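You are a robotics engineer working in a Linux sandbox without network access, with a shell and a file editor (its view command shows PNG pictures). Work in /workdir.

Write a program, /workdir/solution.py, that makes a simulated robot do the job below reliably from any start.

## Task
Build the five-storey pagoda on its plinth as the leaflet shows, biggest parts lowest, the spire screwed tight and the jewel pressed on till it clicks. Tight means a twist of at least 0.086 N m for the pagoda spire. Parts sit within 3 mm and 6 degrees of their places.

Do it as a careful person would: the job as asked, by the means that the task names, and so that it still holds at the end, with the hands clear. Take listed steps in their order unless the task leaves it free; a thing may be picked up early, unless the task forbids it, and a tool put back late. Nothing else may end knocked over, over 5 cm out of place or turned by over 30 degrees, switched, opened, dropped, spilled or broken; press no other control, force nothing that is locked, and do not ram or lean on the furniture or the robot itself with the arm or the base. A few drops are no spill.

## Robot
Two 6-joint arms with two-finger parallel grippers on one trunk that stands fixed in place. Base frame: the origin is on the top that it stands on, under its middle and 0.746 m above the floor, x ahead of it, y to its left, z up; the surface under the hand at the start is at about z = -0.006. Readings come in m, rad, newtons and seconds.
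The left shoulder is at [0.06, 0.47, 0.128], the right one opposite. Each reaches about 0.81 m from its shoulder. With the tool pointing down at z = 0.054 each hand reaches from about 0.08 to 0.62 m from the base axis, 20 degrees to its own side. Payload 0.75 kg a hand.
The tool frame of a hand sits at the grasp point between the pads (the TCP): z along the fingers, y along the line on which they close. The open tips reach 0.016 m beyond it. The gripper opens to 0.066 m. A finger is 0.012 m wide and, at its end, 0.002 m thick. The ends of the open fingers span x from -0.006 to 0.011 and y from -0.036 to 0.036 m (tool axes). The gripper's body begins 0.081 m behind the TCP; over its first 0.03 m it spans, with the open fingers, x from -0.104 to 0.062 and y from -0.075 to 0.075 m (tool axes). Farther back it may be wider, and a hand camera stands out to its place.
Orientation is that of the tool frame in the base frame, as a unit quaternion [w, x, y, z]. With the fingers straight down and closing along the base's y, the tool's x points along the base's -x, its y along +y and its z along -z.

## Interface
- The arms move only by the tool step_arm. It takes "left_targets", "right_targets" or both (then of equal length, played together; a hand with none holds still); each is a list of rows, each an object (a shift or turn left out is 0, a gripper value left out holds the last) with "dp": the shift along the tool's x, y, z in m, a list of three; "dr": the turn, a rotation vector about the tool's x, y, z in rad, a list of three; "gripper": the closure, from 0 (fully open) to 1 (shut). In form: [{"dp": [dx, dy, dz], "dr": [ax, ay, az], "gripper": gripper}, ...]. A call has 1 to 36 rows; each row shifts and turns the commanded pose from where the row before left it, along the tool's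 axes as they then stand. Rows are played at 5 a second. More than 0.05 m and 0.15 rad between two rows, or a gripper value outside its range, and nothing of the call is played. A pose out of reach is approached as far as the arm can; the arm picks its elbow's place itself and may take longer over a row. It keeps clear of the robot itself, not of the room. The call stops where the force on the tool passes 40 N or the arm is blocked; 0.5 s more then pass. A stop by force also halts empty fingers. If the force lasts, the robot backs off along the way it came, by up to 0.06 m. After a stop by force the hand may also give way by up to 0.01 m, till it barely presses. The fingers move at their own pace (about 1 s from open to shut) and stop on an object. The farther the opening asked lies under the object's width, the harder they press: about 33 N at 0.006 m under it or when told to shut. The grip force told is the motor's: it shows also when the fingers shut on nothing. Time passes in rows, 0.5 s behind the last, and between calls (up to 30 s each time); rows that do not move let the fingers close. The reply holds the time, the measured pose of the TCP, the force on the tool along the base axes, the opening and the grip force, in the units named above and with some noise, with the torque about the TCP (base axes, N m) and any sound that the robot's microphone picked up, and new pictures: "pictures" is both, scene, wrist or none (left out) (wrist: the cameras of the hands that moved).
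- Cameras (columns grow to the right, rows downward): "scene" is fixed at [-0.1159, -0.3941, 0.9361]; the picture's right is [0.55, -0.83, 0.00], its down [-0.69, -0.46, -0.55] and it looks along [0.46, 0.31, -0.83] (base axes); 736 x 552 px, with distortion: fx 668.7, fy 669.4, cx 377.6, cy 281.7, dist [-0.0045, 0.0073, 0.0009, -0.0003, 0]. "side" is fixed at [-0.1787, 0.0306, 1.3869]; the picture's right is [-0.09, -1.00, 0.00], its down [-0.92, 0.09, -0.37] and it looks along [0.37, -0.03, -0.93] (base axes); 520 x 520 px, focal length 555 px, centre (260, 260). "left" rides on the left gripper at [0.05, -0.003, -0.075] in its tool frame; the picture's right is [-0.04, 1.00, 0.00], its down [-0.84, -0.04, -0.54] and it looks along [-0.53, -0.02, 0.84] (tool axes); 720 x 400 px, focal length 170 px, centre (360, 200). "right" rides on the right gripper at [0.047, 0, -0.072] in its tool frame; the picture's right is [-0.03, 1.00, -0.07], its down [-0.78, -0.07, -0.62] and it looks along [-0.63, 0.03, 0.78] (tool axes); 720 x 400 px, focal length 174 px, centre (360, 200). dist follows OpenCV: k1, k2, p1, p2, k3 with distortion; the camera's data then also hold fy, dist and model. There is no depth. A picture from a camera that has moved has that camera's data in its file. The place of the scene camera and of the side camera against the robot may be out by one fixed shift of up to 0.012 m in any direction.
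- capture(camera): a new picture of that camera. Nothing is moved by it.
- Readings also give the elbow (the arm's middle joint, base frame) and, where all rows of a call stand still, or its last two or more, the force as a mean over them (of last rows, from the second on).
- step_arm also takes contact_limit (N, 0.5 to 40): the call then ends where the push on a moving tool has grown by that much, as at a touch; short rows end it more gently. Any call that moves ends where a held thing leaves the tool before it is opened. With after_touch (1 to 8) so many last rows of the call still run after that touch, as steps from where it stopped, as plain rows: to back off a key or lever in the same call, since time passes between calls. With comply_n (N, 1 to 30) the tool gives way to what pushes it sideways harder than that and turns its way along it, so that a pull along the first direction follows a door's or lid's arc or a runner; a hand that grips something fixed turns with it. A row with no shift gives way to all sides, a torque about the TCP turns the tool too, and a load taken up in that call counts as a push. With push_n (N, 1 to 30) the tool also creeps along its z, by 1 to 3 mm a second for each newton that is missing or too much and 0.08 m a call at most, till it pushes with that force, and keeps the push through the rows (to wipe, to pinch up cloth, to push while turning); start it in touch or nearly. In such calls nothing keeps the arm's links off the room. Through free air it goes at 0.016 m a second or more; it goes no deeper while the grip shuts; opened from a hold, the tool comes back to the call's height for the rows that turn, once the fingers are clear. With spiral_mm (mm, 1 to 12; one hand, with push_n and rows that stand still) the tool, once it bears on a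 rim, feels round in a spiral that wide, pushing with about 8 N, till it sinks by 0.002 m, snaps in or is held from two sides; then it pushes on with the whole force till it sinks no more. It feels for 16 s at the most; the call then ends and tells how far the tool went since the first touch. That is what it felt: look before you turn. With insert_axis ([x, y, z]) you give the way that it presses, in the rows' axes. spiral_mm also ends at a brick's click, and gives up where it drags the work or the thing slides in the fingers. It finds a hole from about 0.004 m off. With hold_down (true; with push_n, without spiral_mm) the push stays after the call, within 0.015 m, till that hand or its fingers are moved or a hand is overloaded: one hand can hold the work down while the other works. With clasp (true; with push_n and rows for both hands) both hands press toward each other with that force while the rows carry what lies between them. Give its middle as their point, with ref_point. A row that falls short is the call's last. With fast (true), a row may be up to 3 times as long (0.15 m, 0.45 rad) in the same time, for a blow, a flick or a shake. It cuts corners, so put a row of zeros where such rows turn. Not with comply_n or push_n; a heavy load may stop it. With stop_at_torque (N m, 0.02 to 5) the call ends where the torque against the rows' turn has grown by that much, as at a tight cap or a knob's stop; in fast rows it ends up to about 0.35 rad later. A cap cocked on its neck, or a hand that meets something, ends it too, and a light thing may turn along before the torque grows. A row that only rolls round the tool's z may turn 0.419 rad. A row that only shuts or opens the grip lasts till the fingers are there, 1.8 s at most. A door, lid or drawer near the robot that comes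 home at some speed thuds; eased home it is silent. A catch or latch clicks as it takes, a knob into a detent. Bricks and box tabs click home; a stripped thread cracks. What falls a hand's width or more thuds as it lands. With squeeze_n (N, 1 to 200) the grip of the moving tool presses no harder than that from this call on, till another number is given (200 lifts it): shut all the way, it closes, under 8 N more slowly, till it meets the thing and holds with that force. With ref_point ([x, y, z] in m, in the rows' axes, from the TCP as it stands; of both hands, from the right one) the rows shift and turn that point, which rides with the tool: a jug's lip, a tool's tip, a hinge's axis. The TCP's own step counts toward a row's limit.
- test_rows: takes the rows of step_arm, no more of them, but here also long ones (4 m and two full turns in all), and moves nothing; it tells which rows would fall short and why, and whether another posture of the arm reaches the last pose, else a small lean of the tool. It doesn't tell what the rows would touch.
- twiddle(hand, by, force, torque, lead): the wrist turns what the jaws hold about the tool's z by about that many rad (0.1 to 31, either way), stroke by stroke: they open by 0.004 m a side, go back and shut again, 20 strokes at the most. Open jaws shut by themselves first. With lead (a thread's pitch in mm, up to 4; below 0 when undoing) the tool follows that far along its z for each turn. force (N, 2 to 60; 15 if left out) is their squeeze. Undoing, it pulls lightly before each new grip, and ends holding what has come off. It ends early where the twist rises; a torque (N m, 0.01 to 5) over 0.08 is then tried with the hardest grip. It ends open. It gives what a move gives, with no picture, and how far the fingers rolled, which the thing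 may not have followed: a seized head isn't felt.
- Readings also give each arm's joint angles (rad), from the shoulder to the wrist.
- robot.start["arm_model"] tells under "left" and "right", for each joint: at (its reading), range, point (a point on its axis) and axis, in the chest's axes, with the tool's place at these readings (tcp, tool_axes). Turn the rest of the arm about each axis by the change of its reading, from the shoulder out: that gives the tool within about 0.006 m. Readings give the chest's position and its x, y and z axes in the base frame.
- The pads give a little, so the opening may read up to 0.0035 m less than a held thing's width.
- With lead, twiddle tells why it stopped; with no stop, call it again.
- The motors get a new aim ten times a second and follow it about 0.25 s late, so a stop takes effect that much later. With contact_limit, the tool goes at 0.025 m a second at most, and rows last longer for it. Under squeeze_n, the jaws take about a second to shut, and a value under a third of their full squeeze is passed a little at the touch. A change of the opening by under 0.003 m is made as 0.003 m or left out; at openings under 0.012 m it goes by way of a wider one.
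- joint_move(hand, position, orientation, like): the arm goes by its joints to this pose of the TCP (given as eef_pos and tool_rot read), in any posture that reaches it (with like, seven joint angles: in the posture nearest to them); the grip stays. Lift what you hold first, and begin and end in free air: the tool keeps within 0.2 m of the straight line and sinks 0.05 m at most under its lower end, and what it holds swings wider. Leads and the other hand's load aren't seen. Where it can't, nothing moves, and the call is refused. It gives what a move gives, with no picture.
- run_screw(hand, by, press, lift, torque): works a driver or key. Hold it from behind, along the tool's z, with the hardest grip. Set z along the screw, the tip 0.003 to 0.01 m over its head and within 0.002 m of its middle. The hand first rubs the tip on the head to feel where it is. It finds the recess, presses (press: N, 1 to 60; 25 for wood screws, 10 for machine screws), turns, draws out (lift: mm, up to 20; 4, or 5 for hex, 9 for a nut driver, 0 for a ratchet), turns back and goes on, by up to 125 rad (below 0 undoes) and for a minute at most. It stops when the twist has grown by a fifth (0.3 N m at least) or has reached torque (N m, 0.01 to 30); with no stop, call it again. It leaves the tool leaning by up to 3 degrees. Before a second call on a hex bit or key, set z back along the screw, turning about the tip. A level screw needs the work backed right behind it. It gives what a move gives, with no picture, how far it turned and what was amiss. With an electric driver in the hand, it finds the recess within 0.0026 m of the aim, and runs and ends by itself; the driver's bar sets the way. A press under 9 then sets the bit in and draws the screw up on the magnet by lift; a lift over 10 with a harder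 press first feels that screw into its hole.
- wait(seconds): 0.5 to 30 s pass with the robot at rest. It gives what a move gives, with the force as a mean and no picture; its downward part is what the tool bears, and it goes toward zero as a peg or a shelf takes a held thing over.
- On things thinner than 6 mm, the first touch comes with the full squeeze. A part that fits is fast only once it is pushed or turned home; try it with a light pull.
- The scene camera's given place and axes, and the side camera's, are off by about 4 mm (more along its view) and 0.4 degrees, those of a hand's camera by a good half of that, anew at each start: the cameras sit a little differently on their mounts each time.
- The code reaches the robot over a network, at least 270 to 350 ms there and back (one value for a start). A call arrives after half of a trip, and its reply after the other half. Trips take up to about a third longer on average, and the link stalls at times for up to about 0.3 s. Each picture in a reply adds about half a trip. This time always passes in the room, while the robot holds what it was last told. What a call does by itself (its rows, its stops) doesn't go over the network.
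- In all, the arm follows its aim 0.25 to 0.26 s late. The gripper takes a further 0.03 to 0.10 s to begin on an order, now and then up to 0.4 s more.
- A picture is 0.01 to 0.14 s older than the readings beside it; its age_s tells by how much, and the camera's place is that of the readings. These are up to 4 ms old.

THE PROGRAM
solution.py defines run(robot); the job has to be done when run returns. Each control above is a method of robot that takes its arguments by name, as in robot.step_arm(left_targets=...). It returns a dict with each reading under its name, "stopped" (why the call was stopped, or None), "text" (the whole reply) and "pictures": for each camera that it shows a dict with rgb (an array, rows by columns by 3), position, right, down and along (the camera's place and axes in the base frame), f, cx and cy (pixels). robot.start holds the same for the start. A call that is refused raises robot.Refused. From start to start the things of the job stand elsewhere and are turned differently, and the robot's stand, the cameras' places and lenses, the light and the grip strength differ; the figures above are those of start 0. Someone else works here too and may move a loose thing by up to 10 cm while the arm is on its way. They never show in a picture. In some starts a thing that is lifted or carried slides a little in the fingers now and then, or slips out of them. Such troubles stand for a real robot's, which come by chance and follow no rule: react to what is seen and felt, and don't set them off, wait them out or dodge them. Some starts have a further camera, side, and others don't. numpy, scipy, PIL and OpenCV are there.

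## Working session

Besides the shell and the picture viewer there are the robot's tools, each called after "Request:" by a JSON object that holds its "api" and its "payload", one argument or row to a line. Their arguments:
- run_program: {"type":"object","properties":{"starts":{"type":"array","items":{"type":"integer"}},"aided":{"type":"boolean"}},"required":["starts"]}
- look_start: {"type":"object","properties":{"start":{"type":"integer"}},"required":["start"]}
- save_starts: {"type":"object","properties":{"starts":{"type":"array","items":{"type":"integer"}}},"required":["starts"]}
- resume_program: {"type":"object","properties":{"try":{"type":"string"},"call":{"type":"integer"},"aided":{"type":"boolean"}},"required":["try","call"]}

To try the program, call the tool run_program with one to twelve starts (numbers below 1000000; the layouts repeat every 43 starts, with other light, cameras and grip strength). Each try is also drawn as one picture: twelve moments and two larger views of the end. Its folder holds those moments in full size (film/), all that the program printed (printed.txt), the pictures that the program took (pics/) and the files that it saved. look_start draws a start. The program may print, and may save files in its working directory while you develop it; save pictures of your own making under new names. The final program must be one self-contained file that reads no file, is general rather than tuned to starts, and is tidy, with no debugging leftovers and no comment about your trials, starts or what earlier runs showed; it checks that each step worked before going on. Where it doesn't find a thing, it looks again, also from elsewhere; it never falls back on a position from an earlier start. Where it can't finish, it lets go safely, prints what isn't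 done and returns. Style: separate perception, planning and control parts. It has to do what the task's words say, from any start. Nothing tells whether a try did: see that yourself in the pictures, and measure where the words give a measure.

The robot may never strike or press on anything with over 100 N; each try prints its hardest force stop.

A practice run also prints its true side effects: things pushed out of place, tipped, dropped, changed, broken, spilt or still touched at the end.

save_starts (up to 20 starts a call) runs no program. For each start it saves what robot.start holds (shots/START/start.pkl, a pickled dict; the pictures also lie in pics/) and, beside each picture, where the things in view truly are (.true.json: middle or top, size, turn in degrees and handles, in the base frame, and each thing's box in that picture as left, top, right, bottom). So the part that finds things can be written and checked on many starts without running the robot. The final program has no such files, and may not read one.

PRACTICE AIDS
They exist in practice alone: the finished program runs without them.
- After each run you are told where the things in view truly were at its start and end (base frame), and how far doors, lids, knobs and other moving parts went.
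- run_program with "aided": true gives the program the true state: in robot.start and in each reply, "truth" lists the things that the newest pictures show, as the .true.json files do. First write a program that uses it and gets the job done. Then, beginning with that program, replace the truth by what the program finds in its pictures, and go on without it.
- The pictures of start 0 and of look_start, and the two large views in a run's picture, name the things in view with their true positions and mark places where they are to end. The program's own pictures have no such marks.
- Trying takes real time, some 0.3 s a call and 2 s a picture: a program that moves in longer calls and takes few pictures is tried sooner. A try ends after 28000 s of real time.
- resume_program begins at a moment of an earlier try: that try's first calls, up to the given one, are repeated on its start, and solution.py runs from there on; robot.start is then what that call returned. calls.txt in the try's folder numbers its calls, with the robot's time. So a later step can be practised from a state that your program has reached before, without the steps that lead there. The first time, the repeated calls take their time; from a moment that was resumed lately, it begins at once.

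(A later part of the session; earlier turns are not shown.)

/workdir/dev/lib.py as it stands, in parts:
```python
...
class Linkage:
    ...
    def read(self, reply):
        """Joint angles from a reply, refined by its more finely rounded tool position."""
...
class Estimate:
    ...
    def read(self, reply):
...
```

View /workdir/runs/048_start401/film.png

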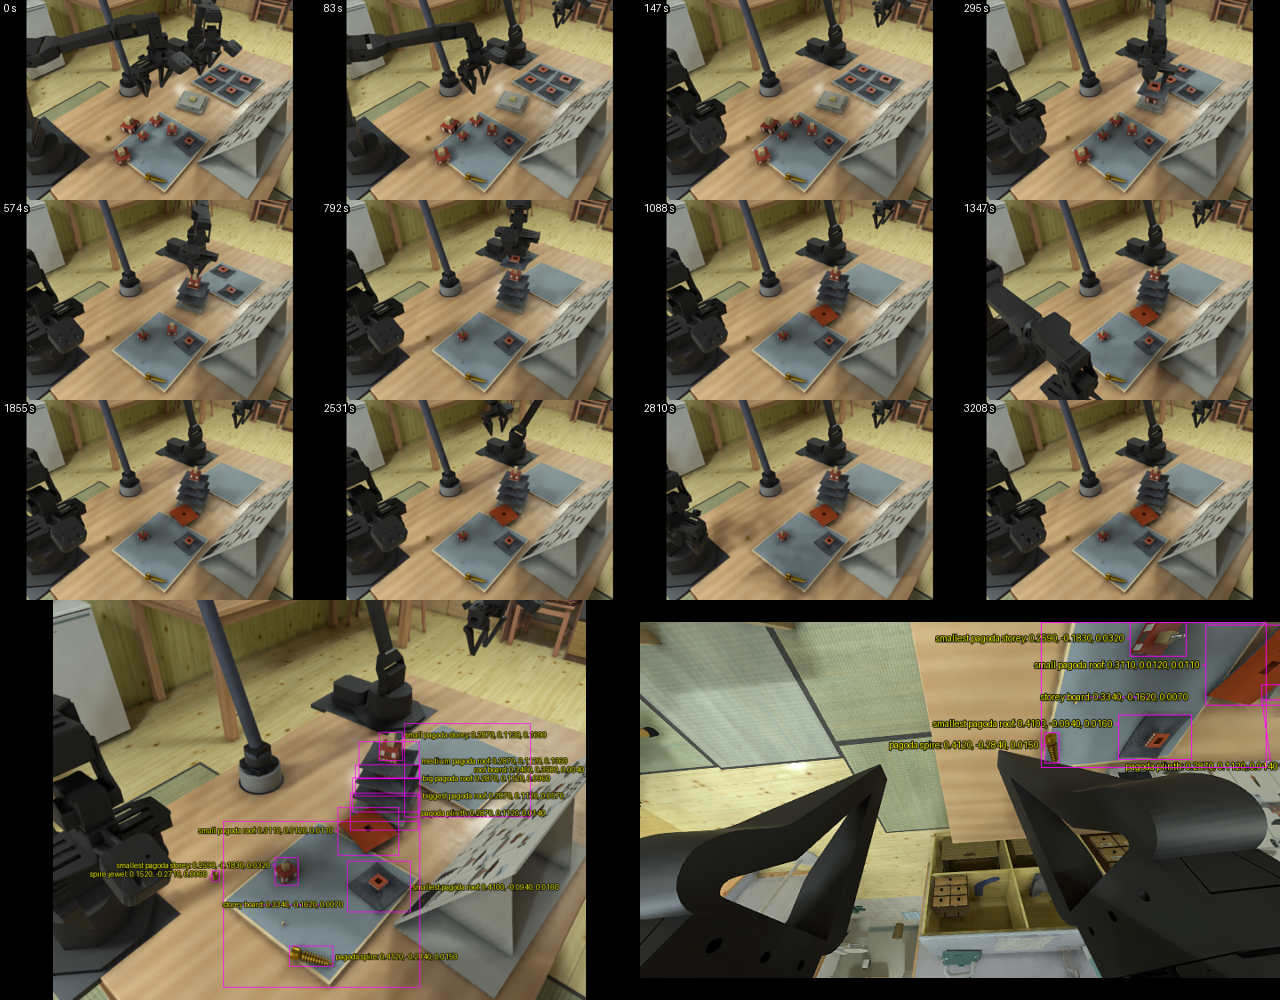

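```bash
cd /workdir && cat src/45_grips.py src/40_plan.py
```

```text
# ======================================================================================================
# Planning: grips, places, screwing strokes and the press
# ======================================================================================================

TIP_CORNERS = np.array([[-0.001, 0, 0.0165], [0.009, 0, 0.0165]])
PAD_MIDDLE = shift([0.003, 0, 0.008])
PRESS_TILT = -70 * DEG  # lays the backs of the shut fingers level
PRESS_POINT = frame(pointing(0, PRESS_TILT).T, [-0.0055, 0, 0.004])
STAND_OFF = shift(-0.05 * Z)

Pick = namedtuple("Pick", "cost hand grip gap interim", defaults=(np.inf, None, None, None, None))
Strokes = namedtuple("Strokes", "hand tilt first middle last")


def stance(estimate, part):
    """A part's pose with nothing arbitrary in it: a round part has its y axis level, and stands or lies flat."""
    pose = estimate.pose(part)
    if not part.round:
        return pose
    slope = angle(pose[:3, 2], Z)
    if part is JEWEL and abs(slope - np.pi / 2) < 25 * DEG:
        slope = np.pi / 2
    rotation = turn(Z * heading(pose[:3, 2])) @ turn(Y * slope) if slope > 30 * DEG else None
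    return frame(rotation, estimate.middle(part)) @ shift(-part.shape.middle * estimate.scale)


def yaws_of(part, pose=np.eye(4)):
    """The ways round in which the fingers can take a part in some pose."""
    lying = pose[2, 2] < 0.8
    return np.arange(0, 360, 180 if lying and part.round else 15 if part.round else 90) * DEG


def opening(estimate, part):
    return min(FULL_GAP, part.hold_width * estimate.scale + (0.012 if part.round else 0.016))


def lifted(tool):
    return shift(0.05 * Z) @ tool


def peg_height(estimate):
    """How far the peg, stud or pin that takes the next part stands out over its seat."""
    tops = [apply(estimate.pose(part), Z * part.height * estimate.scale)[2] for part in estimate.tower]
    return max(tops) - estimate.seat()[2, 3]


def screwing_pose(estimate, yaw, tilt):
    return frame(pointing(yaw, tilt), apply(estimate.pose(SPIRE), Z * 0.028 * estimate.scale)) @ inverse(PAD_MIDDLE)


def pressing_pose(estimate, yaw):
    return frame(turn(Z * yaw), apply(estimate.pose(JEWEL), Z * JEWEL.height * estimate.scale)) @ inverse(PRESS_POINT)


class Planner:
    """Chooses how to handle one part. With `whim` the choices vary, so that a retry differs from the last try.
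    `permits(hand, tool, gap)` tells whether the robot lets a hand come that near to itself, and `snags` are
    places at which a fingertip may have been stopped."""

    def __init__(self, estimate, part, whim=0, permits=lambda hand, tool, gap: True, snags=()):
        self.estimate, self.part, self.permits, self.snags = estimate, part, permits, snags
        self.whim, self.random = min(whim, 2) * 0.4, np.random.default_rng(whim)
        self.around = {hand: Surroundings(estimate, hand, (part, *HANDS)) for hand in HANDS}
        self.boards, self.plates = estimate.boards(), estimate.plates()
        self.gap, self.seat_costs = opening(estimate, part), {}

    def effort(self, hand, tools, gap):
        return self.around[hand].effort(tools, gap) + self.whim * self.random.random()

    def square_grip(self, yaw, tilt):
        """The pads take a storey's peg or a roof's balcony, as low down as they can."""
        roof = self.part.kind == "roof"
        grip = frame(pointing(yaw, tilt)) @ shift([-0.003, 0, -0.013 if roof else -0.006])
        lowest = self.part.hold_low * self.estimate.scale + (0.5 * MM if roof else 3 * MM)
        return abs(tilt) * (2 if tilt > 0 else 3), shift(Z * (lowest - apply(grip, TIP_CORNERS)[:, 2].min())) @ grip

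    def snagging(self, blades):
        """How likely the fingers are to come down on a board or a plate, or where they have been stopped before."""
        nearness = 0.0025 - distance_to(self.boards + self.plates, blades + 0.002 * Z).min()
        before = [norm(blades - snag, axis=1).min() for snag in self.snags]
        return 2 * np.clip(nearness / MM, 0, 6) + 2 * np.exp(-np.square(before) / 0.004 ** 2).sum()

    def round_grip(self, pose, rotation, height, gap):
        """The pads take a round part across its axis at some height, reaching as far past it as the ground allows."""
        underside = apply(pose @ self.estimate.sized, self.part.shape.points)[:, 2].min()
        choices, forward = [(np.inf, None)], pose[:3, :3] @ rotation[:, 2]
        for aside in 0, -2.5 * MM, 2.5 * MM:
            grip = frame(rotation, Z * height * self.estimate.scale) @ shift(X * aside - TIP_CORNERS.mean(0))
            blades = apply(pose @ grip, blade_ends(gap))
            deepest = min(5.5 * MM, (blades[:, 2].min() - underside - 0.5 * MM) / max(0.2, -forward[2]))
            choices += [(4 * MM / bite + bool(aside) + self.snagging(blades + bite * forward), grip @ shift(Z * bite))
                        for bite in np.arange(deepest, 2 * MM, -MM)]
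        return min(choices, key=lambda entry: entry[0])

    def grips(self, pose):
        """The ways to hold the part in some pose, as (cost, tilt in degrees, the tool in the part's axes)."""
        tilts = (30, 45, 60, 75, 90) if self.part.round else (0, 15, 30, 45, 60, 75)
        for tilt, yaw in itertools.product(sorted({*tilts, *-np.array(tilts)}), yaws_of(self.part, pose)):
            if self.part.round:
                height = (self.part.hold_low + self.part.hold_high) / 2
                cost, grip = self.round_grip(pose, pointing(yaw, tilt * DEG), height, self.gap)
                yield cost + abs(abs(tilt) - 45) / 45, tilt, grip
            elif abs(tilt) <= 45 or self.part.kind == "storey":
                cost, grip = self.square_grip(yaw, tilt * DEG)
                yield cost, tilt, grip

    def seat(self, hand, grip):
        """The easiest way round to put the part on the tower with some grip: (cost, yaw)."""
        above, choices = shift(Z * (peg_height(self.estimate) + 0.02)), []
        for yaw in yaws_of(self.part):
            tool = self.estimate.seat(yaw) @ grip
            choices.append((self.effort(hand, [tool, above @ tool, tool @ STAND_OFF], self.gap + 0.01), yaw))
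        return min(choices)

    def approach(self, hand, tool, gap):
        """The effort of getting to a grip and away with the part."""
        effort = self.effort(hand, [tool, tool @ STAND_OFF, lifted(tool)], gap)
        return effort + np.exp((0.15 - norm(apply(tool, -0.04 * Z) - self.estimate.links[hand].foot)) / 0.02)

    def direct_pick(self, pose):
        """The best grip that takes the part from some pose straight to the tower."""
        best = Pick()
        for (cost, tilt, grip), hand in itertools.product(sorted(self.grips(pose), key=lambda entry: entry[0]), HANDS):
            if cost < best.cost:
                cost += self.approach(hand, pose @ grip, self.gap)
            if cost < best.cost:
                if (hand, tilt) not in self.seat_costs:
                    self.seat_costs[hand, tilt] = self.seat(hand, grip)[0]
                cost += self.seat_costs[hand, tilt]
            if cost < best.cost and self.permits(hand, pose @ grip, self.gap):
                best = Pick(cost, hand, grip, self.gap)
        return best

    def makeshift_grips(self, pose):
        """Grips that only have to carry the part, as (cost, grip, gap). Of a part that doesn't stand, a storey's
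        walls will do, and a round part may be taken askew."""
        part, scale = self.part, self.estimate.scale
        if pose[2, 2] > 0.8:
            yield from ((cost, grip, self.gap) for cost, _, grip in self.grips(pose))
        elif part.kind == "storey":
            for yaw, tilt in box(yaws_of(part), np.arange(-165, 180, 15) * DEG):
                grip = frame(pointing(yaw, tilt), Z * 0.6 * part.seat * scale) @ inverse(PAD_MIDDLE)
                yield 2 * angle((pose @ grip)[:3, 2], -Z), grip, min(FULL_GAP, part.width * scale + 0.014)
        else:
            height = part.shape.middle[2] if part is JEWEL else (part.hold_low + part.hold_high) / 2
            for skew, tilt, room in box(np.arange(0, 360, 15) * DEG, np.arange(-60, 61, 15) * DEG, (0.012, 0.005)):
                if part is JEWEL or abs(np.sin(skew)) < 0.6:
                    gap = round(part.hold_width * scale + 0.006 * min(1, 1.5 * abs(np.sin(skew))) + room, 3)
                    rotation = pose[:3, :3].T @ pointing(heading(pose[:, 2]) + skew, tilt)
                    cost, grip = self.round_grip(pose, rotation, height, gap)
                    yield cost + abs(tilt) + abs(np.sin(skew)) + 3 * np.sin(2 * skew) ** 2 + 0.006 / room, grip, gap

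    def relay_pick(self, pose):
        """The best grip that takes the part to an interim place from which it can go to the tower."""
        picks = [Pick(2 + cost + self.approach(hand, pose @ grip, gap), hand, grip, gap)
                 for (cost, grip, gap), hand in itertools.product(self.makeshift_grips(pose), HANDS) if cost < np.inf]
        picks = (pick for pick in sorted(picks, key=lambda pick: pick.cost)
                 if pick.cost < np.inf and self.permits(pick.hand, pose @ pick.grip, pick.gap))
        for pick in itertools.islice(picks, 3):
            places = itertools.islice(self.resting_places(pick.hand, pick.grip, pose), 12)
            cost, interim = min(((self.direct_pick(place).cost + 0.05 * rank, place) for rank, place in
                                 enumerate(places)), key=lambda entry: entry[0], default=(np.inf, None))
            if cost < np.inf:
                return pick._replace(interim=interim)
        return Pick()

    def pick(self):
        """How to take the part: straight to the tower or, where that is hard, to an interim place."""
        pose = stance(self.estimate, self.part)
        direct = self.direct_pick(pose)
        return direct if direct.cost < 5 else min(direct, self.relay_pick(pose), key=lambda pick: pick.cost)

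    def resting_places(self, hand, grip, pose):
        """Poses on free, level ground in which a hand can lay the part down the way that it lies in `pose`."""
        part, cloud = self.part, self.around[hand].cloud
        spots = np.array(box(np.arange(0.12, 0.45, 0.02), np.arange(-0.4, 0.41, 0.02)))
        room = cKDTree(cloud[:, :2]).query(spots)[0] - part.shape.radius
        order = np.argsort(0.2 * norm(spots - pose[:2, 3], axis=1) + 0.1 * np.abs(spots[:, 1]) - np.minimum(room, 0.06))
        tried = np.zeros((0, 2))
        for spot in spots[order][room[order] > 0.01]:
            patch = np.insert(spot + lattice(7) * (0.8 * part.shape.radius + 0.02), 2, self.estimate.table, axis=1)
            ground = self.estimate.table + BOARD_HEIGHT * (distance_to(self.boards, patch) < 0)
            if np.ptp(ground) > 0 or (norm(tried - spot, axis=1) < 0.07).any():
                continue
            tried, choices = np.vstack([tried, spot]), []
            for yaw in np.arange(0, 360, 30) * DEG:
                laid = frame(turn(Z * yaw) @ pose[:3, :3], [*spot, 0]) @ shift(-part.shape.middle)
                laid = shift(Z * (ground[0] - apply(laid @ self.estimate.sized, part.shape.points)[:, 2].min())) @ laid
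                choices.append((self.effort(hand, [laid @ grip, lifted(laid @ grip)], self.gap), laid))
            yield from (laid for cost, laid in sorted(choices, key=lambda entry: entry[0])[:3] if cost < np.inf)

    def strokes(self):
        """The hand, the tilt and the headings of the tool that give the longest clockwise strokes on the spire."""
        choices = []
        for hand, tilt in itertools.product(HANDS, np.array([20, 30, 40, 50]) * DEG):
            middle = self.around[hand].outward(self.estimate.middle(SPIRE))

            def easy(yaw):
                return self.around[hand].effort([screwing_pose(self.estimate, yaw, tilt)], 0.05) < 1.5

            ends = [[middle, *itertools.takewhile(easy, middle + side * np.arange(0, 66, 5) * DEG)][-1]
                    for side in (1, -1)]
            if ends[0] - ends[1] > 45 * DEG:
                effort = self.effort(hand, [screwing_pose(self.estimate, yaw, tilt) for yaw in ends], 0.05)
                choices.append((ends[1] - ends[0] + abs(tilt - 30 * DEG) + 0.5 * effort,
                                Strokes(hand, tilt, ends[0], middle, ends[1])))
        return min(choices)[1] if choices else None

    def press(self):
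        """The hand and the heading of the tool for pressing on the jewel: (cost, hand, yaw)."""
        tools = {yaw: pressing_pose(self.estimate, yaw) for yaw in np.arange(0, 360, 10) * DEG}
        return min((self.effort(hand, [tool, shift(0.02 * Z) @ tool @ STAND_OFF], 0), hand, yaw)
                   for hand in HANDS for yaw, tool in tools.items())
# ======================================================================================================
# Planning: clearances and routes
# ======================================================================================================

FULL_GAP = 0.066
JOINT_LEVERS = np.array([0.5, 0.5, 0.45, 0.3, 0.3, 0.25])  # turn a joint's angle into a length of way
TWIST_LEVERS = np.array([1, 1, 1, 0.15, 0.15, 0.15])
GAZE = unit(np.array([-0.12, 0, 1]))  # from a hand camera to the middle of what the fingers leave open
PALM = Shape([(box((-45, 64), (-79, 79), (-150, -78)), ROBOT), (box((-125, -45), (-45, 45), (-160, -76)), ROBOT)])
LEAFLET_ZONE = Shape([(box((410, 800), (-380, 380), (0,)) + box((600, 800), (-380, 380), (265,)), PAPER)])


def pointing(yaw, tilt=0.0):
    """The tool's axes with the fingers down, then tilted toward the heading `yaw`, the camera going under."""
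    return turn(Z * yaw) @ turn(Y * (np.pi - tilt))


def other_hand(hand):
    return HANDS[hand == "left"]


class Surroundings:
    """What one arm has to keep clear of, as a cloud of points. `but` names parts and hands to leave out."""

    def __init__(self, estimate, hand, but=()):
        self.estimate, self.hand, self.link = estimate, hand, estimate.links[hand]
        self.low = np.maximum(self.link.limits[:, 0] + 0.1, [-2.4, -1.3, 0.5, -2.4, 0.25, -9])
        self.high = np.minimum(self.link.limits[:, 1] - 0.1, [2.4, 9, 2.9, 2.4, 9, 9])
        things = list({"leaflet": (LEAFLET_ZONE, np.eye(4)), **estimate.fixtures}.values())
        things += [(part.bulk, estimate.pose(part) @ estimate.sized) for part in estimate.known()
                   if part not in but and estimate.holders.get(part) != hand]
        clouds, other = [apply(pose, skin(shape)) for shape, pose in things], other_hand(hand)
        if other not in but:
            elbow, _, wrist, _ = estimate.links[other].chain(estimate.joints[other])[1][2:]
            clouds += [apply(estimate.tool(other), skin(shape)) for shape in (PALM, make_fingers(FULL_GAP))]
            clouds.append(np.linspace(elbow, wrist, 20))
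        self.cloud = np.vstack(clouds)
        self.tree = cKDTree(self.cloud)

    def outward(self, place):
        return heading(place - self.link.shoulder)

    def reach(self, tool):
        """Joint angles for a pose of the tool, well inside the arm's range, or None."""
        joints = self.estimate.joints_for(self.hand, tool)
        return joints if joints is not None and ((joints > self.low) & (joints < self.high)).all() else None

    def clearance(self, joints, gap, load=None):
        """The least distance to anything of the arm, its fingers and the part that they hold."""
        estimate = self.estimate
        tool, pivots, _ = self.link.chain(joints + estimate.values[self.hand, "offset"])
        tool = twist(estimate.values[self.hand, "base"]) @ tool
        bodies = [(PALM, tool), (make_fingers(round(gap, 3)), tool)]
        if load:
            bodies.append((load.bulk, tool @ estimate.values[load] @ estimate.sized))
        least = min(0.04, apply(tool, PALM.points)[:, 2].min() - estimate.table - BOARD_HEIGHT)
        for shape, pose in bodies:
            near = self.cloud[self.tree.query_ball_point(apply(pose, shape.middle), shape.radius + 0.03)]
            if len(near):
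                least = min(least, shape.distance(apply(np.linalg.inv(pose), near)).min())
        arm = np.vstack([np.linspace(pivots[2], pivots[4], 15), np.linspace(pivots[4], apply(tool, -0.14 * Z), 4)])
        return min(least, self.tree.query(arm, distance_upper_bound=0.08)[0].min() - 0.04)

    def effort(self, tools, gap, load=None):
        """How awkward and how cramped the worst of some poses of the tool is; infinite if one can't be taken."""
        postures = [self.reach(tool) for tool in tools]
        if any(joints is None for joints in postures):
            return np.inf
        room, postures = min(self.clearance(joints, gap, load) for joints in postures), np.array(postures)
        margins = np.minimum(postures - self.low, self.high - postures)
        strain = np.exp(-margins / 0.15).sum(1) + np.abs(postures) @ [0, 0, 0, 0.15, 0, 0.1]
        return strain.max() + 4 * MM / room if room > 2 * MM else np.inf

    def route(self, goal):
        """Joint angles to pass on the way to `goal`: the shortest clear way of a few, else the clearest."""
        estimate = self.estimate
        start, gap, load = estimate.joints[self.hand], estimate.gaps[self.hand], estimate.held_by(self.hand)
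        ends = self.clearance(start, gap, load), self.clearance(goal, gap, load)
        paths = [np.array([start, *out, *back[::-1], goal])
                 for out, back in itertools.product(self.escapes(start), self.escapes(goal))]
        best = -np.inf, None
        for path in sorted(paths, key=lambda path: norm(np.diff(path, axis=0) * JOINT_LEVERS, axis=1).sum()):
            marks = np.r_[0, np.cumsum(norm(np.diff(path, axis=0) * JOINT_LEVERS, axis=1) + 1e-9)]
            spare = np.inf
            for gone in np.arange(0.01, marks[-1], 0.02):
                wanted = min(0.025, ends[0] + 0.1 * gone - 0.003, ends[1] + 0.1 * (marks[-1] - gone) - 0.003)
                joints = np.array([np.interp(gone, marks, column) for column in path.T])
                lowest = self.link.forward(joints)[2, 3] - estimate.table - 0.04
                over_table = lowest + max(0, 0.06 - 0.5 * min(gone, marks[-1] - gone)) - (0.04 if load else 0)
                spare = min(spare, self.clearance(joints, gap, load) - wanted, over_table)
                if spare < best[0]:
                    break
            best = max(best, (spare, path[1:]), key=lambda entry: entry[0])
            if spare > 0:
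                break
        return best[1] if best[0] > -0.015 else None

    def escapes(self, joints):
        """Ways out of a posture: none, straight up, and up and then toward or away from the shoulder."""
        tool, ways = self.estimate.tool(self.hand, joints), [[]]
        inward = unit((self.link.shoulder - tool[:3, 3]) * [1, 1, 0])
        for up, back in itertools.product((0.02, 0.06, 0.12, 0.2, 0.3), (0, 0.06, 0.15, -0.1)):
            way = [self.reach(shift(Z * min(up, 0.04)) @ tool), self.reach(shift(Z * up + inward * back) @ tool)]
            if way[1] is not None:
                ways.append([stop for stop in way if stop is not None])
        return ways

    def peek(self, tool, picture):
        """A pose near `tool` from which the camera sees the tower's top past the part in the fingers."""
        estimate, gap, top = self.estimate, self.estimate.gaps[self.hand], self.estimate.tower[-1]
        load, to_camera = estimate.held_by(self.hand), inverse(estimate.values[self.hand, "mount"])
        blinds = [(make_fingers(gap), to_camera), (load.bulk, to_camera @ estimate.values[load] @ estimate.sized)]

        def drawback(offset):
            seen = to_camera @ inverse(shift(offset) @ tool) @ estimate.pose(top)
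            return 3 * norm(offset) - picture.exposure(top.bulk, seen, blinds)

        stops = (shift(offset) @ tool for offset in sorted(0.12 * np.c_[lattice(9), np.zeros(81)], key=drawback))
        return next((stop for stop in stops if self.effort([stop, between(stop, tool, 0.5)], gap, load) < 2), tool)

    def viewpoint(self, target, distance, yaw, tilt, lowest):
        """Joint angles from which the camera sees a target, as near to the given yaw and tilt as can be."""
        estimate = self.estimate
        eye, load = estimate.values[self.hand, "mount"][:3, 3], estimate.held_by(self.hand)
        changes = sorted(box(range(-180, 180, 15), range(-40, 70, 10)), key=lambda c: abs(c[0]) + 2 * abs(c[1]))
        for more_yaw, more_tilt in np.array(changes) * DEG:
            tool = frame(pointing(yaw + more_yaw, tilt + more_tilt), target) @ shift(-eye - distance * GAZE)
            joints = self.reach(tool) if tool[2, 3] > estimate.table + lowest else None
            if joints is not None and self.clearance(joints, FULL_GAP, load) > 0.02:
                return joints
        return None
```

```bash
cd /workdir && cat src/10_shapes.py; grep -h "slipped" runs/0[34]*/say.txt | sed 's/.*: the //' | sort | uniq -c; ls -d runs/0[34]*/say.txt | wc -l; grep -l slipped runs/0[34]*/say.txt | wc -l; wc -l src/*
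```

```text
# ======================================================================================================
# The kit: shapes at their nominal size, z up, origin in the middle of the foot
# ======================================================================================================

RED, WOOD, STONE, TILE, BRASS, STEEL, HOLE, PAPER, FELT, FINGER, ROBOT, ROOM = range(12)


class Shape:
    """A union of convex pieces, each given as (corners in mm, material). `plainness` tells from an edge's ends
    and material how plainly it shows in pictures, from 0 to 1."""

    def __init__(self, pieces, plainness=lambda ends, material: 1):
        planes, edges, faces, weights, self.firsts, self.corners = [], [], [], [], [], []
        self.materials = np.array([material for _, material in pieces])
        for corners, material in pieces:
            corners = np.array(corners, float) * MM
            hull = ConvexHull(corners)
            _, first, face = np.unique(hull.equations[:, :3].round(4) + 0.0, axis=0,
                                       return_index=True, return_inverse=True)
            for i, k in np.argwhere(face[:, None] < face[hull.neighbors]):
                ends = corners[np.delete(hull.simplices[i], k)]
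                if plainness(ends, material):
                    weights.append(plainness(ends, material))
                    edges.append([*ends, corners.mean(0)])
                    faces.append([len(planes) + face[i], len(planes) + face[hull.neighbors[i, k]], material])
            self.firsts.append(len(planes))
            self.corners.append(corners)
            planes.extend(hull.equations[first])
        self.planes, self.plainness = np.array(planes), np.array(weights, float)
        self.edges, self.faces = np.reshape(edges, (-1, 3, 3)), np.reshape(faces, (-1, 3)).astype(int)
        self.points = np.vstack(self.corners)
        self.middle = (self.points.min(0) + self.points.max(0)) / 2
        self.radius = norm(self.points - self.middle, axis=1).max()

    def hit(self, origin, rays):
        """Depth and material of each ray's first hit; infinite depth where it misses."""
        slope = rays @ self.planes[:, :3].T + 1e-12
        depth = -(self.planes[:, :3] @ origin + self.planes[:, 3]) / slope
        entry = np.maximum.reduceat(np.where(slope < 0, depth, -np.inf), self.firsts, axis=1)
        leave = np.minimum.reduceat(np.where(slope > 0, depth, np.inf), self.firsts, axis=1)
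        entry = np.where((entry < leave) & (entry > 0), entry, np.inf)
        return entry.min(1), self.materials[entry.argmin(1)]

    def distance(self, points):
        """Roughly how far each point lies outside; negative inside."""
        heights = points @ self.planes[:, :3].T + self.planes[:, 3]
        return np.maximum.reduceat(heights, self.firsts, axis=1).min(1)


def distance_to(shapes, points):
    return np.min([np.ones(len(points)), *(shape.distance(np.array(points)) for shape in shapes)], 0)


@functools.lru_cache(maxsize=64)
def skin(shape):
    """Points all over a shape."""
    spacing = np.clip(shape.radius / 10, 0.004, 0.02)
    points = [np.linspace(a, b, int(norm(b - a) / spacing) + 2) for a, b, _ in shape.edges]
    lines = [np.arange(low, high, 1.5 * spacing) for low, high in zip(shape.points.min(0), shape.points.max(0))]
    grid = np.array(box(*lines))
    return np.vstack([*points, grid[np.abs(shape.distance(grid) + spacing / 2) < spacing / 2]])


def square(*levels):
    """Corners of a square solid from (width, height) levels."""
    return [(x * w / 2, y * w / 2, z) for w, z in levels for x in (-1, 1) for y in (-1, 1)]


def lathe(*levels, sides=16):
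    """Corners of a round solid from (diameter, height) levels."""
    angles = np.arange(sides) * 2 * np.pi / sides
    grow = 1 / (1 + np.cos(np.pi / sides))
    return [(grow * d * np.cos(a), grow * d * np.sin(a), z) for d, z in levels for a in angles]


def box(*ranges):
    return list(itertools.product(*ranges))


class Part:
    """One piece of the kit. `seat` is the height at which the next piece sits on it, `hold` the
    (width, lowest, highest) of the stretch that the fingers take, `bulk` a plain body for clearances, and
    `proud` how far over its place it rests before it is fastened."""

    def __init__(self, name, kind, shape, bulk, seat, hold, proud=0):
        self.name, self.kind, self.shape = name, kind, shape
        self.bulk = Shape([(corners, ROOM) for corners in bulk])
        self.seat, self.proud = seat * MM, proud * MM
        self.hold_width, self.hold_low, self.hold_high = np.array(hold) * MM
        self.width = 2 * shape.points[:, 0].max()
        self.height = shape.points[:, 2].max()
        self.round = kind in ("spire", "jewel")


def make_plinth():
    steps = [square((120, 0), (120, 10)), square((97.4, 10), (97.4, 19))]
    peg = square((27.2, 19), (27.2, 26.1), (23.4, 28.7))
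    shape = Shape([(steps[0], STONE), (steps[1], STONE), (peg, WOOD)])
    return Part("plinth", "plinth", shape, steps + [peg], 19, (27.2, 19, 26))


def make_storey(rank, size):
    width, height, peg_width = 53.5 - 5.57 * rank, 20.1 if rank else 27.8, 24.23 - 3.25 * rank
    top = height + (27.4 if rank < 4 else 17.4)
    body = square((width, 0), (width, height))
    peg = square((peg_width, height), (peg_width, top - 2.6), (peg_width - 3.8, top))
    pieces = [(body, RED), (peg, WOOD)]
    if rank == 4:
        pieces.append((lathe((4.8, top), (4.8, 50.2), sides=8), STEEL))

    def plainness(ends, _):
        return 1 if ends[:, 2].min() > 0 else 0.3  # the walls are broken up by doors and windows

    return Part(f"{size} storey", "storey", Shape(pieces, plainness), [corners for corners, _ in pieces],
                height, (peg_width, height, top - 2.6))


def make_roof(rank, size):
    eave, collar = 59.6 - 4.625 * rank, (51.9, 46.3, 40.8, 35.3, 26.2)[rank]
    hole = 24.57 - 3.24 * rank
    balcony = square((collar, 11.3), (collar, 18.55))
    pieces = [(balcony, RED), (square((hole, 18.5), (hole, 18.6)), HOLE)]
    marks = (-1, -0.75, -0.4, 0.4, 0.75, 1)
    for side, span in itertools.product(range(4), zip(marks, marks[1:])):
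        wedge = [(r, r * u, z) for u in span for r, z in
                 ((eave, 3.7 * abs(u) ** 3), (eave, 2.9 + 3.7 * abs(u) ** 3), (collar / 2, 1), (collar / 2, 10.6))]
        pieces.append((np.array(wedge) @ turn(Z * side * np.pi / 2), TILE))

    def plainness(ends, material):
        on_rim = np.abs(ends[:, :2]).max(1).min() > 0.99 * eave * MM
        return 0.3 * on_rim if material == TILE else 1  # eaves are easily taken for their shadows

    skirt = square((2 * eave, 0), (2 * eave, 4), (collar, 11))
    return Part(f"{size} roof", "roof", Shape(pieces, plainness), [skirt, balcony], 18.55, (collar, 11.65, 18.55))


def make_spire():
    pieces = [lathe((20, 0), (20, 11.3), (12.5, 15.2)), lathe((4.7, 15), (4.7, 67), (3, 68.4), sides=8)]
    for ring in range(9):
        diameter, low = 17.1 - 0.55 * ring, 19.8 + 4.535 * ring
        pieces.append(lathe((diameter, low), (diameter, low + 2.1)))
    pieces.append(lathe((10.9, 59.9), (10.9, 61.7)))
    bulk = lathe((20, 0), (20, 11), (12, 61.7), (4, 68.4), sides=8)
    return Part("spire", "spire", Shape([(piece, BRASS) for piece in pieces]), [bulk], 61.7, (16.3, 22, 34), 2.5)


def make_jewel():
    levels = (10.5, 0), (12.4, 3), (12.7, 7), (12.4, 11), (9.4, 14), (0.8, 18.3)
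    shape = Shape([(lathe(*levels), BRASS)])
    return Part("jewel", "jewel", shape, [lathe(*levels, sides=8)], 18, (12.7, 3, 11), 1.3)


SIZES = ("biggest", "big", "medium", "small", "smallest")
PLINTH, SPIRE, JEWEL = make_plinth(), make_spire(), make_jewel()
STOREYS = [make_storey(*entry) for entry in enumerate(SIZES)]
ROOFS = [make_roof(*entry) for entry in enumerate(SIZES)]
PARTS = [PLINTH, *itertools.chain(*zip(STOREYS, ROOFS)), SPIRE, JEWEL]  # in the leaflet's order


BLADE_TIP = box((-0.95, 8.86), (0, 1.66), (16.5,))
BLADE_WAIST = box((-17.8,), (4.7, 17.2), (-30,)) + box((18.1,), (4.7, 22.45), (-30,))


@functools.lru_cache(maxsize=32)
def blade_ends(gap):
    """Points on the last two centimetres of both fingers, in the axes of the tool."""
    tip, waist = (np.linspace(corners[:2], corners[2:], 4) for corners in (BLADE_TIP, BLADE_WAIST))
    points = np.linspace(tip, waist, 12)[:6].reshape(-1, 3) * MM + Y * gap / 2
    return np.vstack([points, points * [1, -1, 1]])


@functools.lru_cache(maxsize=32)
def make_fingers(gap):
    """Both fingers in the axes of the tool: the pointed blades and, roughly, the brackets behind them."""
    blade = BLADE_TIP + BLADE_WAIST
    root = BLADE_WAIST + box((-25,), (6.7, 24), (-50,)) + box((21,), (6, 29), (-44,))
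    bracket = box((-25, 23), (6, 40), (-85, -43)) + box((27,), (6, 40), (-62, -49))
    return Shape([((corners + Y * gap / MM / 2) * [1, side, 1], material) for side in (-1, 1)
                  for corners, material in ((blade, FINGER), (root, ROBOT), (bracket, ROBOT))],
                 lambda ends, material: ends[:, 2].max() > 0)


BOARD_HEIGHT = 7.6 * MM
LEAFLET = Shape([(box((0, 193), (-210, 210), (0,)) + box((186, 193), (-210, 210), (265,)), PAPER)])
MAST = Shape([(lathe((85, 0), (85, 70), sides=8), ROBOT),
              (lathe((50, 70), sides=8) + box((-140, -60), (-25, 25), (500,)), ROBOT)])
FOOT_PLATE = np.array(box((-100, 100), (-42, 42), (-20, 6)) + box((-42, 42), (-100, 100), (-20, 6)))
ARM_FOOT = Shape([(lathe((190, -6), (190, 5), sides=8), ROBOT), (box((-200, 0), (-60, 60), (0, 60)), ROBOT),
                  (lathe((155, 0), (155, 70), (100, 150), sides=8), ROBOT)])
      5 big roof slipped out of the fingers.
      3 big storey slipped out of the fingers.
      3 biggest roof slipped out of the fingers.
      3 biggest storey slipped out of the fingers.
      4 jewel slipped out of the fingers.
      4 medium roof slipped out of the fingers.
      4 small roof slipped out of the fingers.
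      6 smallest roof slipped out of the fingers.
      5 spire slipped out of the fingers.
85
25
   110 src/00_geometry.py
   189 src/10_shapes.py
   184 src/20_vision.py
    68 src/25_arm.py
   279 src/30_estimate.py
   256 src/35_sight.py
   131 src/40_plan.py
   213 src/45_grips.py
   272 src/50_control.py
   495 src/60_job.py
  2197 total
```

```bash
cd /workdir && for f in $(grep -l slipped runs/0[34]*/say.txt); do python3 - $f <<'P'
import sys
L=open(sys.argv[1]).read().split('\n')
for i,l in enumerate(L):
    if 'slipped' in l:
        n=int(l.split()[0]); prev=L[i-1].split()
        print(sys.argv[1][5:-8],n,l.split(': the ')[1][:-28],'| prev',n-int(prev[0]),prev[1])
P
done; awk '/^37[2-7] /' runs/048_start401/calls.txt | cut -c1-250; cat dev/rig.py | head -60
```

```text
033_start1 166 big roof | prev 2 settle
033_start4 83 biggest roof | prev 1 STEP
037_start47 53 biggest storey | prev 2 settle
037_start48 479 smallest roof | prev 3 lower
037_start48 500 spire | prev 1 held
037_start51 45 biggest storey | prev 2 settle
037_start51 377 smallest roof | prev 2 look
037_start65 119 big storey | prev 1 held
037_start65 378 smallest roof | prev 1 look
037_start72 562 jewel | prev 1 held
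037_start76 88 biggest roof | prev 1 held
037_start76 241 medium roof | prev 1 held
037_start82 214 medium roof | prev 1 held
038_start64 81 biggest roof | prev 2 settle
038_start79 191 big roof | prev 1 held
039_start101 207 big storey | prev 1 held
039_start101 325 medium roof | prev 2 settle
039_start109 267 small roof | prev 2 settle
039_start109 555 spire | prev 1 held
039_start96 432 spire | prev 1 held
046_start349 610 jewel | prev 2 lower
046_start370 142 big roof | prev 1 look
046_start388 309 small roof | prev 1 held
046_start388 543 spire | prev 2 lower
046_start391 51 biggest storey | prev 1 held
046_start391 233 big roof | prev 1 held
046_start391 527 smallest roof | prev 1 held
046_start391 766 jewel | prev 1 held
047_start305 430 smallest roof | prev 1 held
047_start340 364 smallest roof | prev 1 held
047_start349 556 jewel | prev 2 lower
047_start397 326 medium roof | prev 4 lower
048_start401 375 small roof | prev 2 held
048_start406 112 big storey | prev 2 settle
048_start406 289 small roof | prev 2 settle
048_start406 424 spire | prev 1 held
048_start409 134 big roof | prev 2 settle
372 782.4 s step_arm
373 783.5 s step_arm
374 791.9 s step_arm
375 794.4 s step_arm
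376 796.1 s step_arm
377 800.2 s step_arm
import sys,os,pickle,time; sys.path[:0]=['/workdir/dev']
from du import *
class Proxy:
    "counts calls, keeps truth"
    def __init__(s,robot): s.r=robot; s.start=robot.start; s.Refused=robot.Refused; s.n=0; s.T={t['name']:t for t in robot.start.get('truth',[])}; s.f=open('trace.txt','a')
    def __getstate__(s): return dict(n=s.n,T=s.T)
    def __setstate__(s,d): s.__dict__.update(d)
    def __getattr__(s,k):
        if k.startswith('_') or k=='r': raise AttributeError(k)
        def f(**kw):
            t0=time.time(); r=getattr(s.r,k)(**kw); t1=time.time(); tt='[%.1f+%.1f]'%(t0-s.__dict__.get('t',t0),t1-t0); s.t=t1; s.n+=1; s.T.update({t['name']:t for t in r.get('truth',[])}); s.last=r
            ex={a:b for a,b in r.items() if not a.startswith(('left_','right_','chest')) and 'joints allow' not in a and a not in ('text','truth','pictures','time_s') and b is not None}
            h=kw.get('hand') or ('left' if 'left_targets' in kw else 'right')
            print(s.n,tt,r.get('time_s'),k[:4],h[0],len(kw.get(h+'_targets',[])),{a:b for a,b in kw.items() if 'targets' not in a},*[r.get(h+x) for x in ('_eef_pos','_ft_force','_wrist_torque','_finger_gap','_grip_force')],ex,file=s.f,flush=True); s.ex=ex
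            return r
        return f
def keep(name,px,*obj): pickle.dump((px,obj),open(name+'.ck','wb')); print('CK',name,px.n)
def restore(path,robot):
    px,obj=pickle.load(open('/workdir/runs/'+path+'.ck','rb')); n,T=px.n,px.T; px.__init__(robot); px.n=n; px.T={**T,**px.T}; return (px,*obj)
```

```bash
cd /workdir && awk '$1<=180' runs/048_start400/say.txt | grep -n -i "st0\[\|PRINT\|STEP\|scale" | cut -c1-260 | head -20; echo; awk '$1>=715 && $1<=750' runs/048_start400/say.txt | cut -c1-170; echo; awk '$1>=430 && $1<=456' runs/048_start411/say.txt | cut -c1-170
```

```text
1:0 STEP find the parts 0 t None
103:100 scale 1.044 {'left': array([1.16, 1.14, 1.26]), 'right': array([1.05, 1.08, 1.21])} {'left': np.float64(0.3005828857421875), 'right': np.float64(0.37915992736816406)} pl[7.4 0.2 0.3] 0/0; ; ro0[ 3.1  0.7 -1.1] 0/0; st1[9.1 1.4 1.6] 0/0; ro1[ 5.1  1.7 -
105:100 STEP put the biggest storey on 0 t 369.8
166:166 PRINT Trying to put the biggest storey on: the biggest storey was not found.
167:166 STEP free the hands t 608.2
168:168 STEP put the biggest storey on 1 t 612.5
174:177 search st0[10.4  0.3 -0.4] 0/0 | not
175:179 look r ro2:9/1 pl:9/6 st0:8/5 st4:8/2 st3:7/1 st1:7/0 | st0[ 9.9  0.8 -2. ] 0/0
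176:179 search st0[ 9.9  0.8 -2. ] 0/0 | not

717 settle [ 0.2  0.3  1.1  5.8 -3.2  3.4] b -0.3
719 lower [ -0.3  -0.9  -0.3   6.1 -10.9  -0.5] b -0.5
722 look r je:9/2 | je[10.2 -0.7 -0.3] 90/90
722 held [ 0.4  0.   0.2 -0.7 -0.4 -0.1] gap -1.1
724 look r ro4:8/1 sp:8/0 je:7/5 | je[ 7.1 -1.3 -2.6] 1/0 sp[ 7.6 -1.4 -1.8] 0/0
726 settle [-0.1  0.4  0.9  4.6  0.   5.4] b 0.2
727 look r sp:8/6 je:7/3 | je[ 6.2 -1.2 -2.5] 0/0
732 settle [-0.5 -0.  -0.3  6.4  3.4  3.2] b -3.8
735 lower [ 0.1  0.7 -1.3  9.9  0.2  1.6] b 0.3
735 lower [ 0.1  0.7 -1.3  9.9  0.2  1.6] b 0.3
738 look r sp:8/0 je:6/8 | je[ 7.  -2.2 -3.5] 1/0
738 PRINT Trying to put the jewel on: the jewel wasn't seen to sit on the tower.
738 STEP free the hands t 1880.5
740 STEP put the jewel on 1 t 1884.9
743 look r sp:6/1 | sp[ 8.1 -0.7 -1.7] 0/0
743 STEP press the jewel till it clicks 0 t 1895.1
747 look r ro4:8/1 pl:8/3 sp:9/1 je:10/0 | sp[ 7.9 -0.3 -1.8] 0/0

435 lower [  0.1  -0.1 -11.2 -20.1   5.2  -0.1] b 2.7
438 settle [ 0.3  0.2  1.7 -0.6  1.6  1.9] b -0.4
439 look r ro4:7/7 sp:7/0 | sp[-6.5  0.7 -0.4] 1/1
440 settle [-0.5  0.   0.4 13.1  1.4 -0.9] b -1.7
444 lower [ 0.2  0.4 -5.   4.5 10.6  1.6] b -0.2
445 lower [-0.   0.  -2.5  7.8  7.1  1.4] b -1.5
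448 look r sp:6/5 | sp[-7.7  2.1 -0.5] 4/0
448 PRINT Trying to put the spire on: the spire wasn't seen to sit on the tower.
448 STEP free the hands t 971.8
450 STEP put the spire on 2 t 976.0
452 look r ro3:9/3 | ro4[-4.5 -0.7 -0.6] 0/0 UNSEEN
452 STEP screw the spire tight 0 t 985.1
452 strokes ('left', array([  30.  ,    6.32,  -58.68, -123.68]))
456 look l ro4:7/8 ro3:10/0 ro2:10/1 ro1:10/0 ro0:9/0 pl:9/0 sp:9/0 | sp[-5.5 -2.5  0.6] 0/0
```

```bash
cd /workdir && cat src/20_vision.py
```

```text
# ======================================================================================================
# Perception: pictures, colours and the fit of a shape's outline to a picture
# ======================================================================================================

Outline = namedtuple("Outline", "points normals inside outside plainness")
Fit = namedtuple("Fit", "pose information pull quality count")


def soft(value):
    return 1 / (1 + np.exp(-np.clip(value, -20, 20)))


def warmth_of(colours):
    return np.log(colours + 8) @ np.float32([0.5, 0.5, -1])


def likeness(colours, ground_warmth):
    """How well white-balanced colours suit each material, from 0 to 1, along a new last axis.
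    Brass is told by being warmer than the ground behind it."""
    r, g, b = np.moveaxis(np.log(colours + 8), -1, 0)
    tint, warmth = np.abs(r - g) + np.abs(g - b), warmth_of(colours)
    red = soft((r - g - 0.38) * 18) * soft((r - 2 * g + b + 0.05) * 12)
    black = soft((4.4 - np.maximum(r, b)) * 7)
    by_material = {
        RED: red,
        WOOD: soft((warmth - 0.14) * 25) * soft((0.33 - r + g) * 16) * soft((g - 4.1) * 6),
        STONE: soft((0.16 - tint) * 35) * soft((g - 4.2) * 8),
        TILE: soft((0.04 - warmth) * 25) * soft((4.78 - g) * 5),
        BRASS: soft((warmth - ground_warmth - 0.16) * 18) * (1 - red),
        STEEL: soft((0.25 - tint) * 16),
        HOLE: soft((4.6 - r) * 4),
        PAPER: soft((0.16 - tint) * 35) * soft((g - 4.4) * 10),
        FELT: soft((-0.05 - warmth) * 30) * soft((b - 4.2) * 10),
        FINGER: black * soft((0.5 - tint) * 10),
        ROBOT: black,
        ROOM: soft((np.maximum(r, b) - 3.7) * 8),
    }
    return np.stack([by_material[material] for material in range(ROOM + 1)], -1)


class Picture:
    """A pinhole picture. Poses handed to it are in its camera's axes and may hold a scale."""

    def __init__(self, shot, gains=1.0, table_warmth=0.5):
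        self.rgb = shot["rgb"].astype(np.float32) * np.float32(gains)
        self.table_warmth = table_warmth
        self.focal = shot["f"]
        self.centre = np.array([shot["cx"], shot["cy"]]) - 0.5
        self.size = np.array(self.rgb.shape[1::-1])

    def suits(self):
        suits = likeness(self.rgb, self.table_warmth)
        suits[..., BRASS] = np.maximum(suits[..., BRASS], 0.4 * suits[..., WOOD])  # its highlights are pale
        return suits

    def suits_at(self, pixels, materials):
        columns, rows = np.moveaxis(np.clip(pixels + 0.5, 0, self.size - 1).astype(int), -1, 0)
        return self.suits[rows, columns, materials]

    def project(self, points):
        return self.centre + self.focal * points[..., :2] / np.maximum(points[..., 2:], 1e-3)

    def rays(self, pixels):
        pixels = np.atleast_2d(pixels)
        return np.c_[(pixels - self.centre) / self.focal, np.ones(len(pixels))]

    def contains(self, pixels, margin=0):
        return ((pixels > margin) & (pixels < self.size - 1 - margin)).all(-1)

    def colours(self, pixels):
        pixels = pixels.astype(np.float32)
        return cv2.remap(self.rgb, pixels[..., 0], pixels[..., 1], cv2.INTER_LINEAR,
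                         borderMode=cv2.BORDER_REPLICATE)

    def cast(self, things, pixels):
        """Depth and material that each pixel would show of the (shape, pose) things."""
        rays = self.rays(pixels)
        ways = unit(rays)
        depth, material = np.full(len(rays), np.inf), np.full(len(rays), ROOM)
        for shape, pose in things:
            middle = apply(pose, shape.middle)
            near = np.flatnonzero(middle @ middle - (ways @ middle) ** 2 < (1.15 * shape.radius) ** 2)
            if len(near):
                back = np.linalg.inv(pose)
                found, made_of = shape.hit(back[:3, 3], rays[near] @ back[:3, :3].T)
                closer = found < depth[near]
                depth[near[closer]], material[near[closer]] = found[closer], made_of[closer]
        return depth, material

    def exposure(self, shape, pose, others):
        """The share of a shape that is in the picture and not hidden by the others."""
        points = apply(pose, skin(shape))
        pixels = self.project(points)
        return np.mean(self.contains(pixels) & (self.cast(others, pixels)[0] > points[:, 2]))

    def outline(self, shape, pose, others, spacing=2.0):
        """Points on the visible borders between the shape's materials and whatever lies behind them."""
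        facing = shape.planes[:, :3] @ np.linalg.inv(pose)[:3, 3] + shape.planes[:, 3] > 0
        edges = apply(pose, shape.edges)
        chosen = np.flatnonzero((facing[shape.faces[:, 0]] != facing[shape.faces[:, 1]])
                                & (edges[:, :2, 2].min(1) > 0.008))
        first, last, inner = np.moveaxis(edges[chosen], 1, 0)
        run = self.project(last) - self.project(first)
        normals = unit(run[:, ::-1] * [1, -1])
        inward = self.project(0.99 * first + 0.01 * inner) - self.project(first)
        normals *= -np.sign((normals * inward).sum(1))[:, None]
        lengths = np.minimum(norm(run, axis=1), 40 * spacing)
        marks = np.arange(spacing / 2, lengths.sum(), spacing)
        edge = np.searchsorted(np.cumsum(lengths), marks)
        share = ((np.cumsum(lengths)[edge] - marks) / lengths[edge])[:, None]
        points = shape.edges[chosen[edge], 0] * share + shape.edges[chosen[edge], 1] * (1 - share)
        placed = apply(pose, points)
        shown = self.contains(self.project(placed), 3)
        points, placed, edge = points[shown], placed[shown], edge[shown]
        normals, inside = normals[edge], shape.faces[chosen[edge], 2]
        probes = self.project(placed) + np.array([-0.1, 0.1, -1.8, 1.8])[:, None, None] * normals
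        depth, seen = (found.reshape(4, -1) for found in self.cast([(shape, pose), *others], probes.reshape(-1, 2)))
        clear = ((seen[0] == inside) & (seen[2] == inside) & (seen[1] != inside) & (seen[3] == seen[1])
                 & (seen[1] != ROBOT) & (depth[1] > placed[:, 2] - 0.002) & (depth[0] > placed[:, 2] - 0.006))
        plainness = shape.plainness[chosen[edge]] * np.where(np.isin(inside, (WOOD, STEEL)) & (seen[1] == ROOM), 0.4, 1)
        return Outline(points[clear], normals[clear], inside[clear], seen[1, clear], plainness[clear])

    def find_edges(self, pixels, outline, reach):
        """For each outline point: how far along its normal the real edge lies, and how sure that is."""
        steps = np.arange(-np.ceil(reach) - 3, np.ceil(reach) + 3.1, 0.5)
        along = outline.normals[:, None]
        colours = self.colours(pixels[:, None] + steps[:, None] * along)
        behind = colours[:, -3:].mean(1, keepdims=True)
        ground_warmth = np.clip(warmth_of(behind) * (1 - likeness(behind, 0)[..., RED]), 0.05, self.table_warmth)
        suits, rows = likeness(colours, ground_warmth), np.arange(len(pixels))
        inside, outside = suits[rows, :, outline.inside], suits[rows, :, outline.outside]
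        k, roots = np.arange(6, len(steps) - 6), np.sqrt(colours)
        score = (np.sqrt(norm(roots[:, k + 2] - roots[:, k - 2], axis=2))
                 * (inside[:, k - 3] + inside[:, k - 5]) / 2
                 * (1 - 0.4 * (inside[:, k + 3] + inside[:, k + 5])) * (0.1 + 0.9 * outside[:, k + 4]))
        best = (score * np.exp(-0.6 * (steps[k] / reach) ** 2)).argmax(1)
        offsets, window = steps[k[best]], np.arange(-2.5, 2.6, 0.5)
        for _ in range(2):
            colours = self.colours(pixels[:, None] + (offsets[:, None] + window)[..., None] * along)
            before = colours[:, :3].mean(1)
            change = colours[:, -3:].mean(1) - before
            contrast = norm(change, axis=1) + 1e-6
            passed = np.einsum("nkc,nc->nk", colours[:, 2:-2] - before[:, None], change) / contrast[:, None] ** 2
            offsets = offsets + np.clip((0.5 - passed.clip(-0.2, 1.2).mean(1)) * 3.5, -1.5, 1.5)
        return offsets, np.clip(score[rows, best] / 0.6, 0, 1) ** 2 * np.clip((contrast - 6) / 20, 0, 1)

    def murk(self, pixels, outline):
        """How far each outline point is black on black, as where brass mirrors the robot that stands behind it."""
        sides = self.colours(pixels[:, None] + np.array([[-1], [1.5]]) * outline.normals[:, None])
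        return (outline.inside == BRASS) * likeness(sides, 0)[..., ROBOT].min(1)

    def fit(self, shape, start, doubt, others=(), scale=1.0, rounds=9):
        """Moves a shape from the pose `start`, whose covariance is `doubt`, onto its edges in the picture.
        The edges' evidence on a twist from the fitted pose comes back as a Gaussian in information form."""
        sized, stiffness = np.diag([scale, scale, scale, 1]), np.linalg.inv(doubt)
        pose, reach, result = start, None, None
        spacing = np.clip(shape.radius * self.focal / norm(apply(start, shape.middle)) / 14, 0.7, 3)
        for _ in range(rounds):
            outline = self.outline(shape, pose @ sized, others, spacing)
            if len(outline.points) < 12:
                return None
            placed = apply(pose, outline.points * scale)
            lever = np.c_[outline.normals, -(outline.normals * placed[:, :2]).sum(1) / placed[:, 2]]
            lever = (lever * self.focal / placed[:, 2:]) @ pose[:3, :3]
            slopes = np.c_[lever, cross(outline.points * scale, lever)]
            if reach is None:
                reach = np.clip(2.5 * np.sqrt(((slopes @ doubt) * slopes).sum(1).mean()), 2, 12)
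            offsets, sure = self.find_edges(self.project(placed), outline, reach)
            plainness = outline.plainness * (1 - 0.8 * self.murk(self.project(placed), outline))
            weights = plainness * sure / (1 + (offsets / (0.3 * reach)) ** 2) * spacing / (0.5 * reach) ** 2
            slopes = np.c_[slopes, np.ones(len(slopes))]  # blur widens or narrows an outline as a whole
            full, pull = slopes.T @ (slopes * weights[:, None]), slopes.T @ (weights * offsets)
            blur = full[:6, 6] / (full[6, 6] + 1 / 0.15 ** 2)
            information = full[:6, :6] - np.outer(blur, full[6, :6])
            pull = pull[:6] - blur * pull[6]
            step = np.linalg.solve(information + stiffness, pull + stiffness @ untwist(inverse(pose) @ start))
            pose, moved = pose @ twist(step), slopes[:, :6] @ step
            quality = np.average((np.abs(offsets - moved) < 1) & (sure > 0.15), weights=plainness)
            result = Fit(pose, information, pull - information @ step, quality, len(sure) * spacing)
            if reach <= 2 and np.abs(moved).mean() < 0.15:
                break
            reach = max(2, min(reach, max(0.6 * reach, 3 * np.abs(moved).mean())))
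        return result
```

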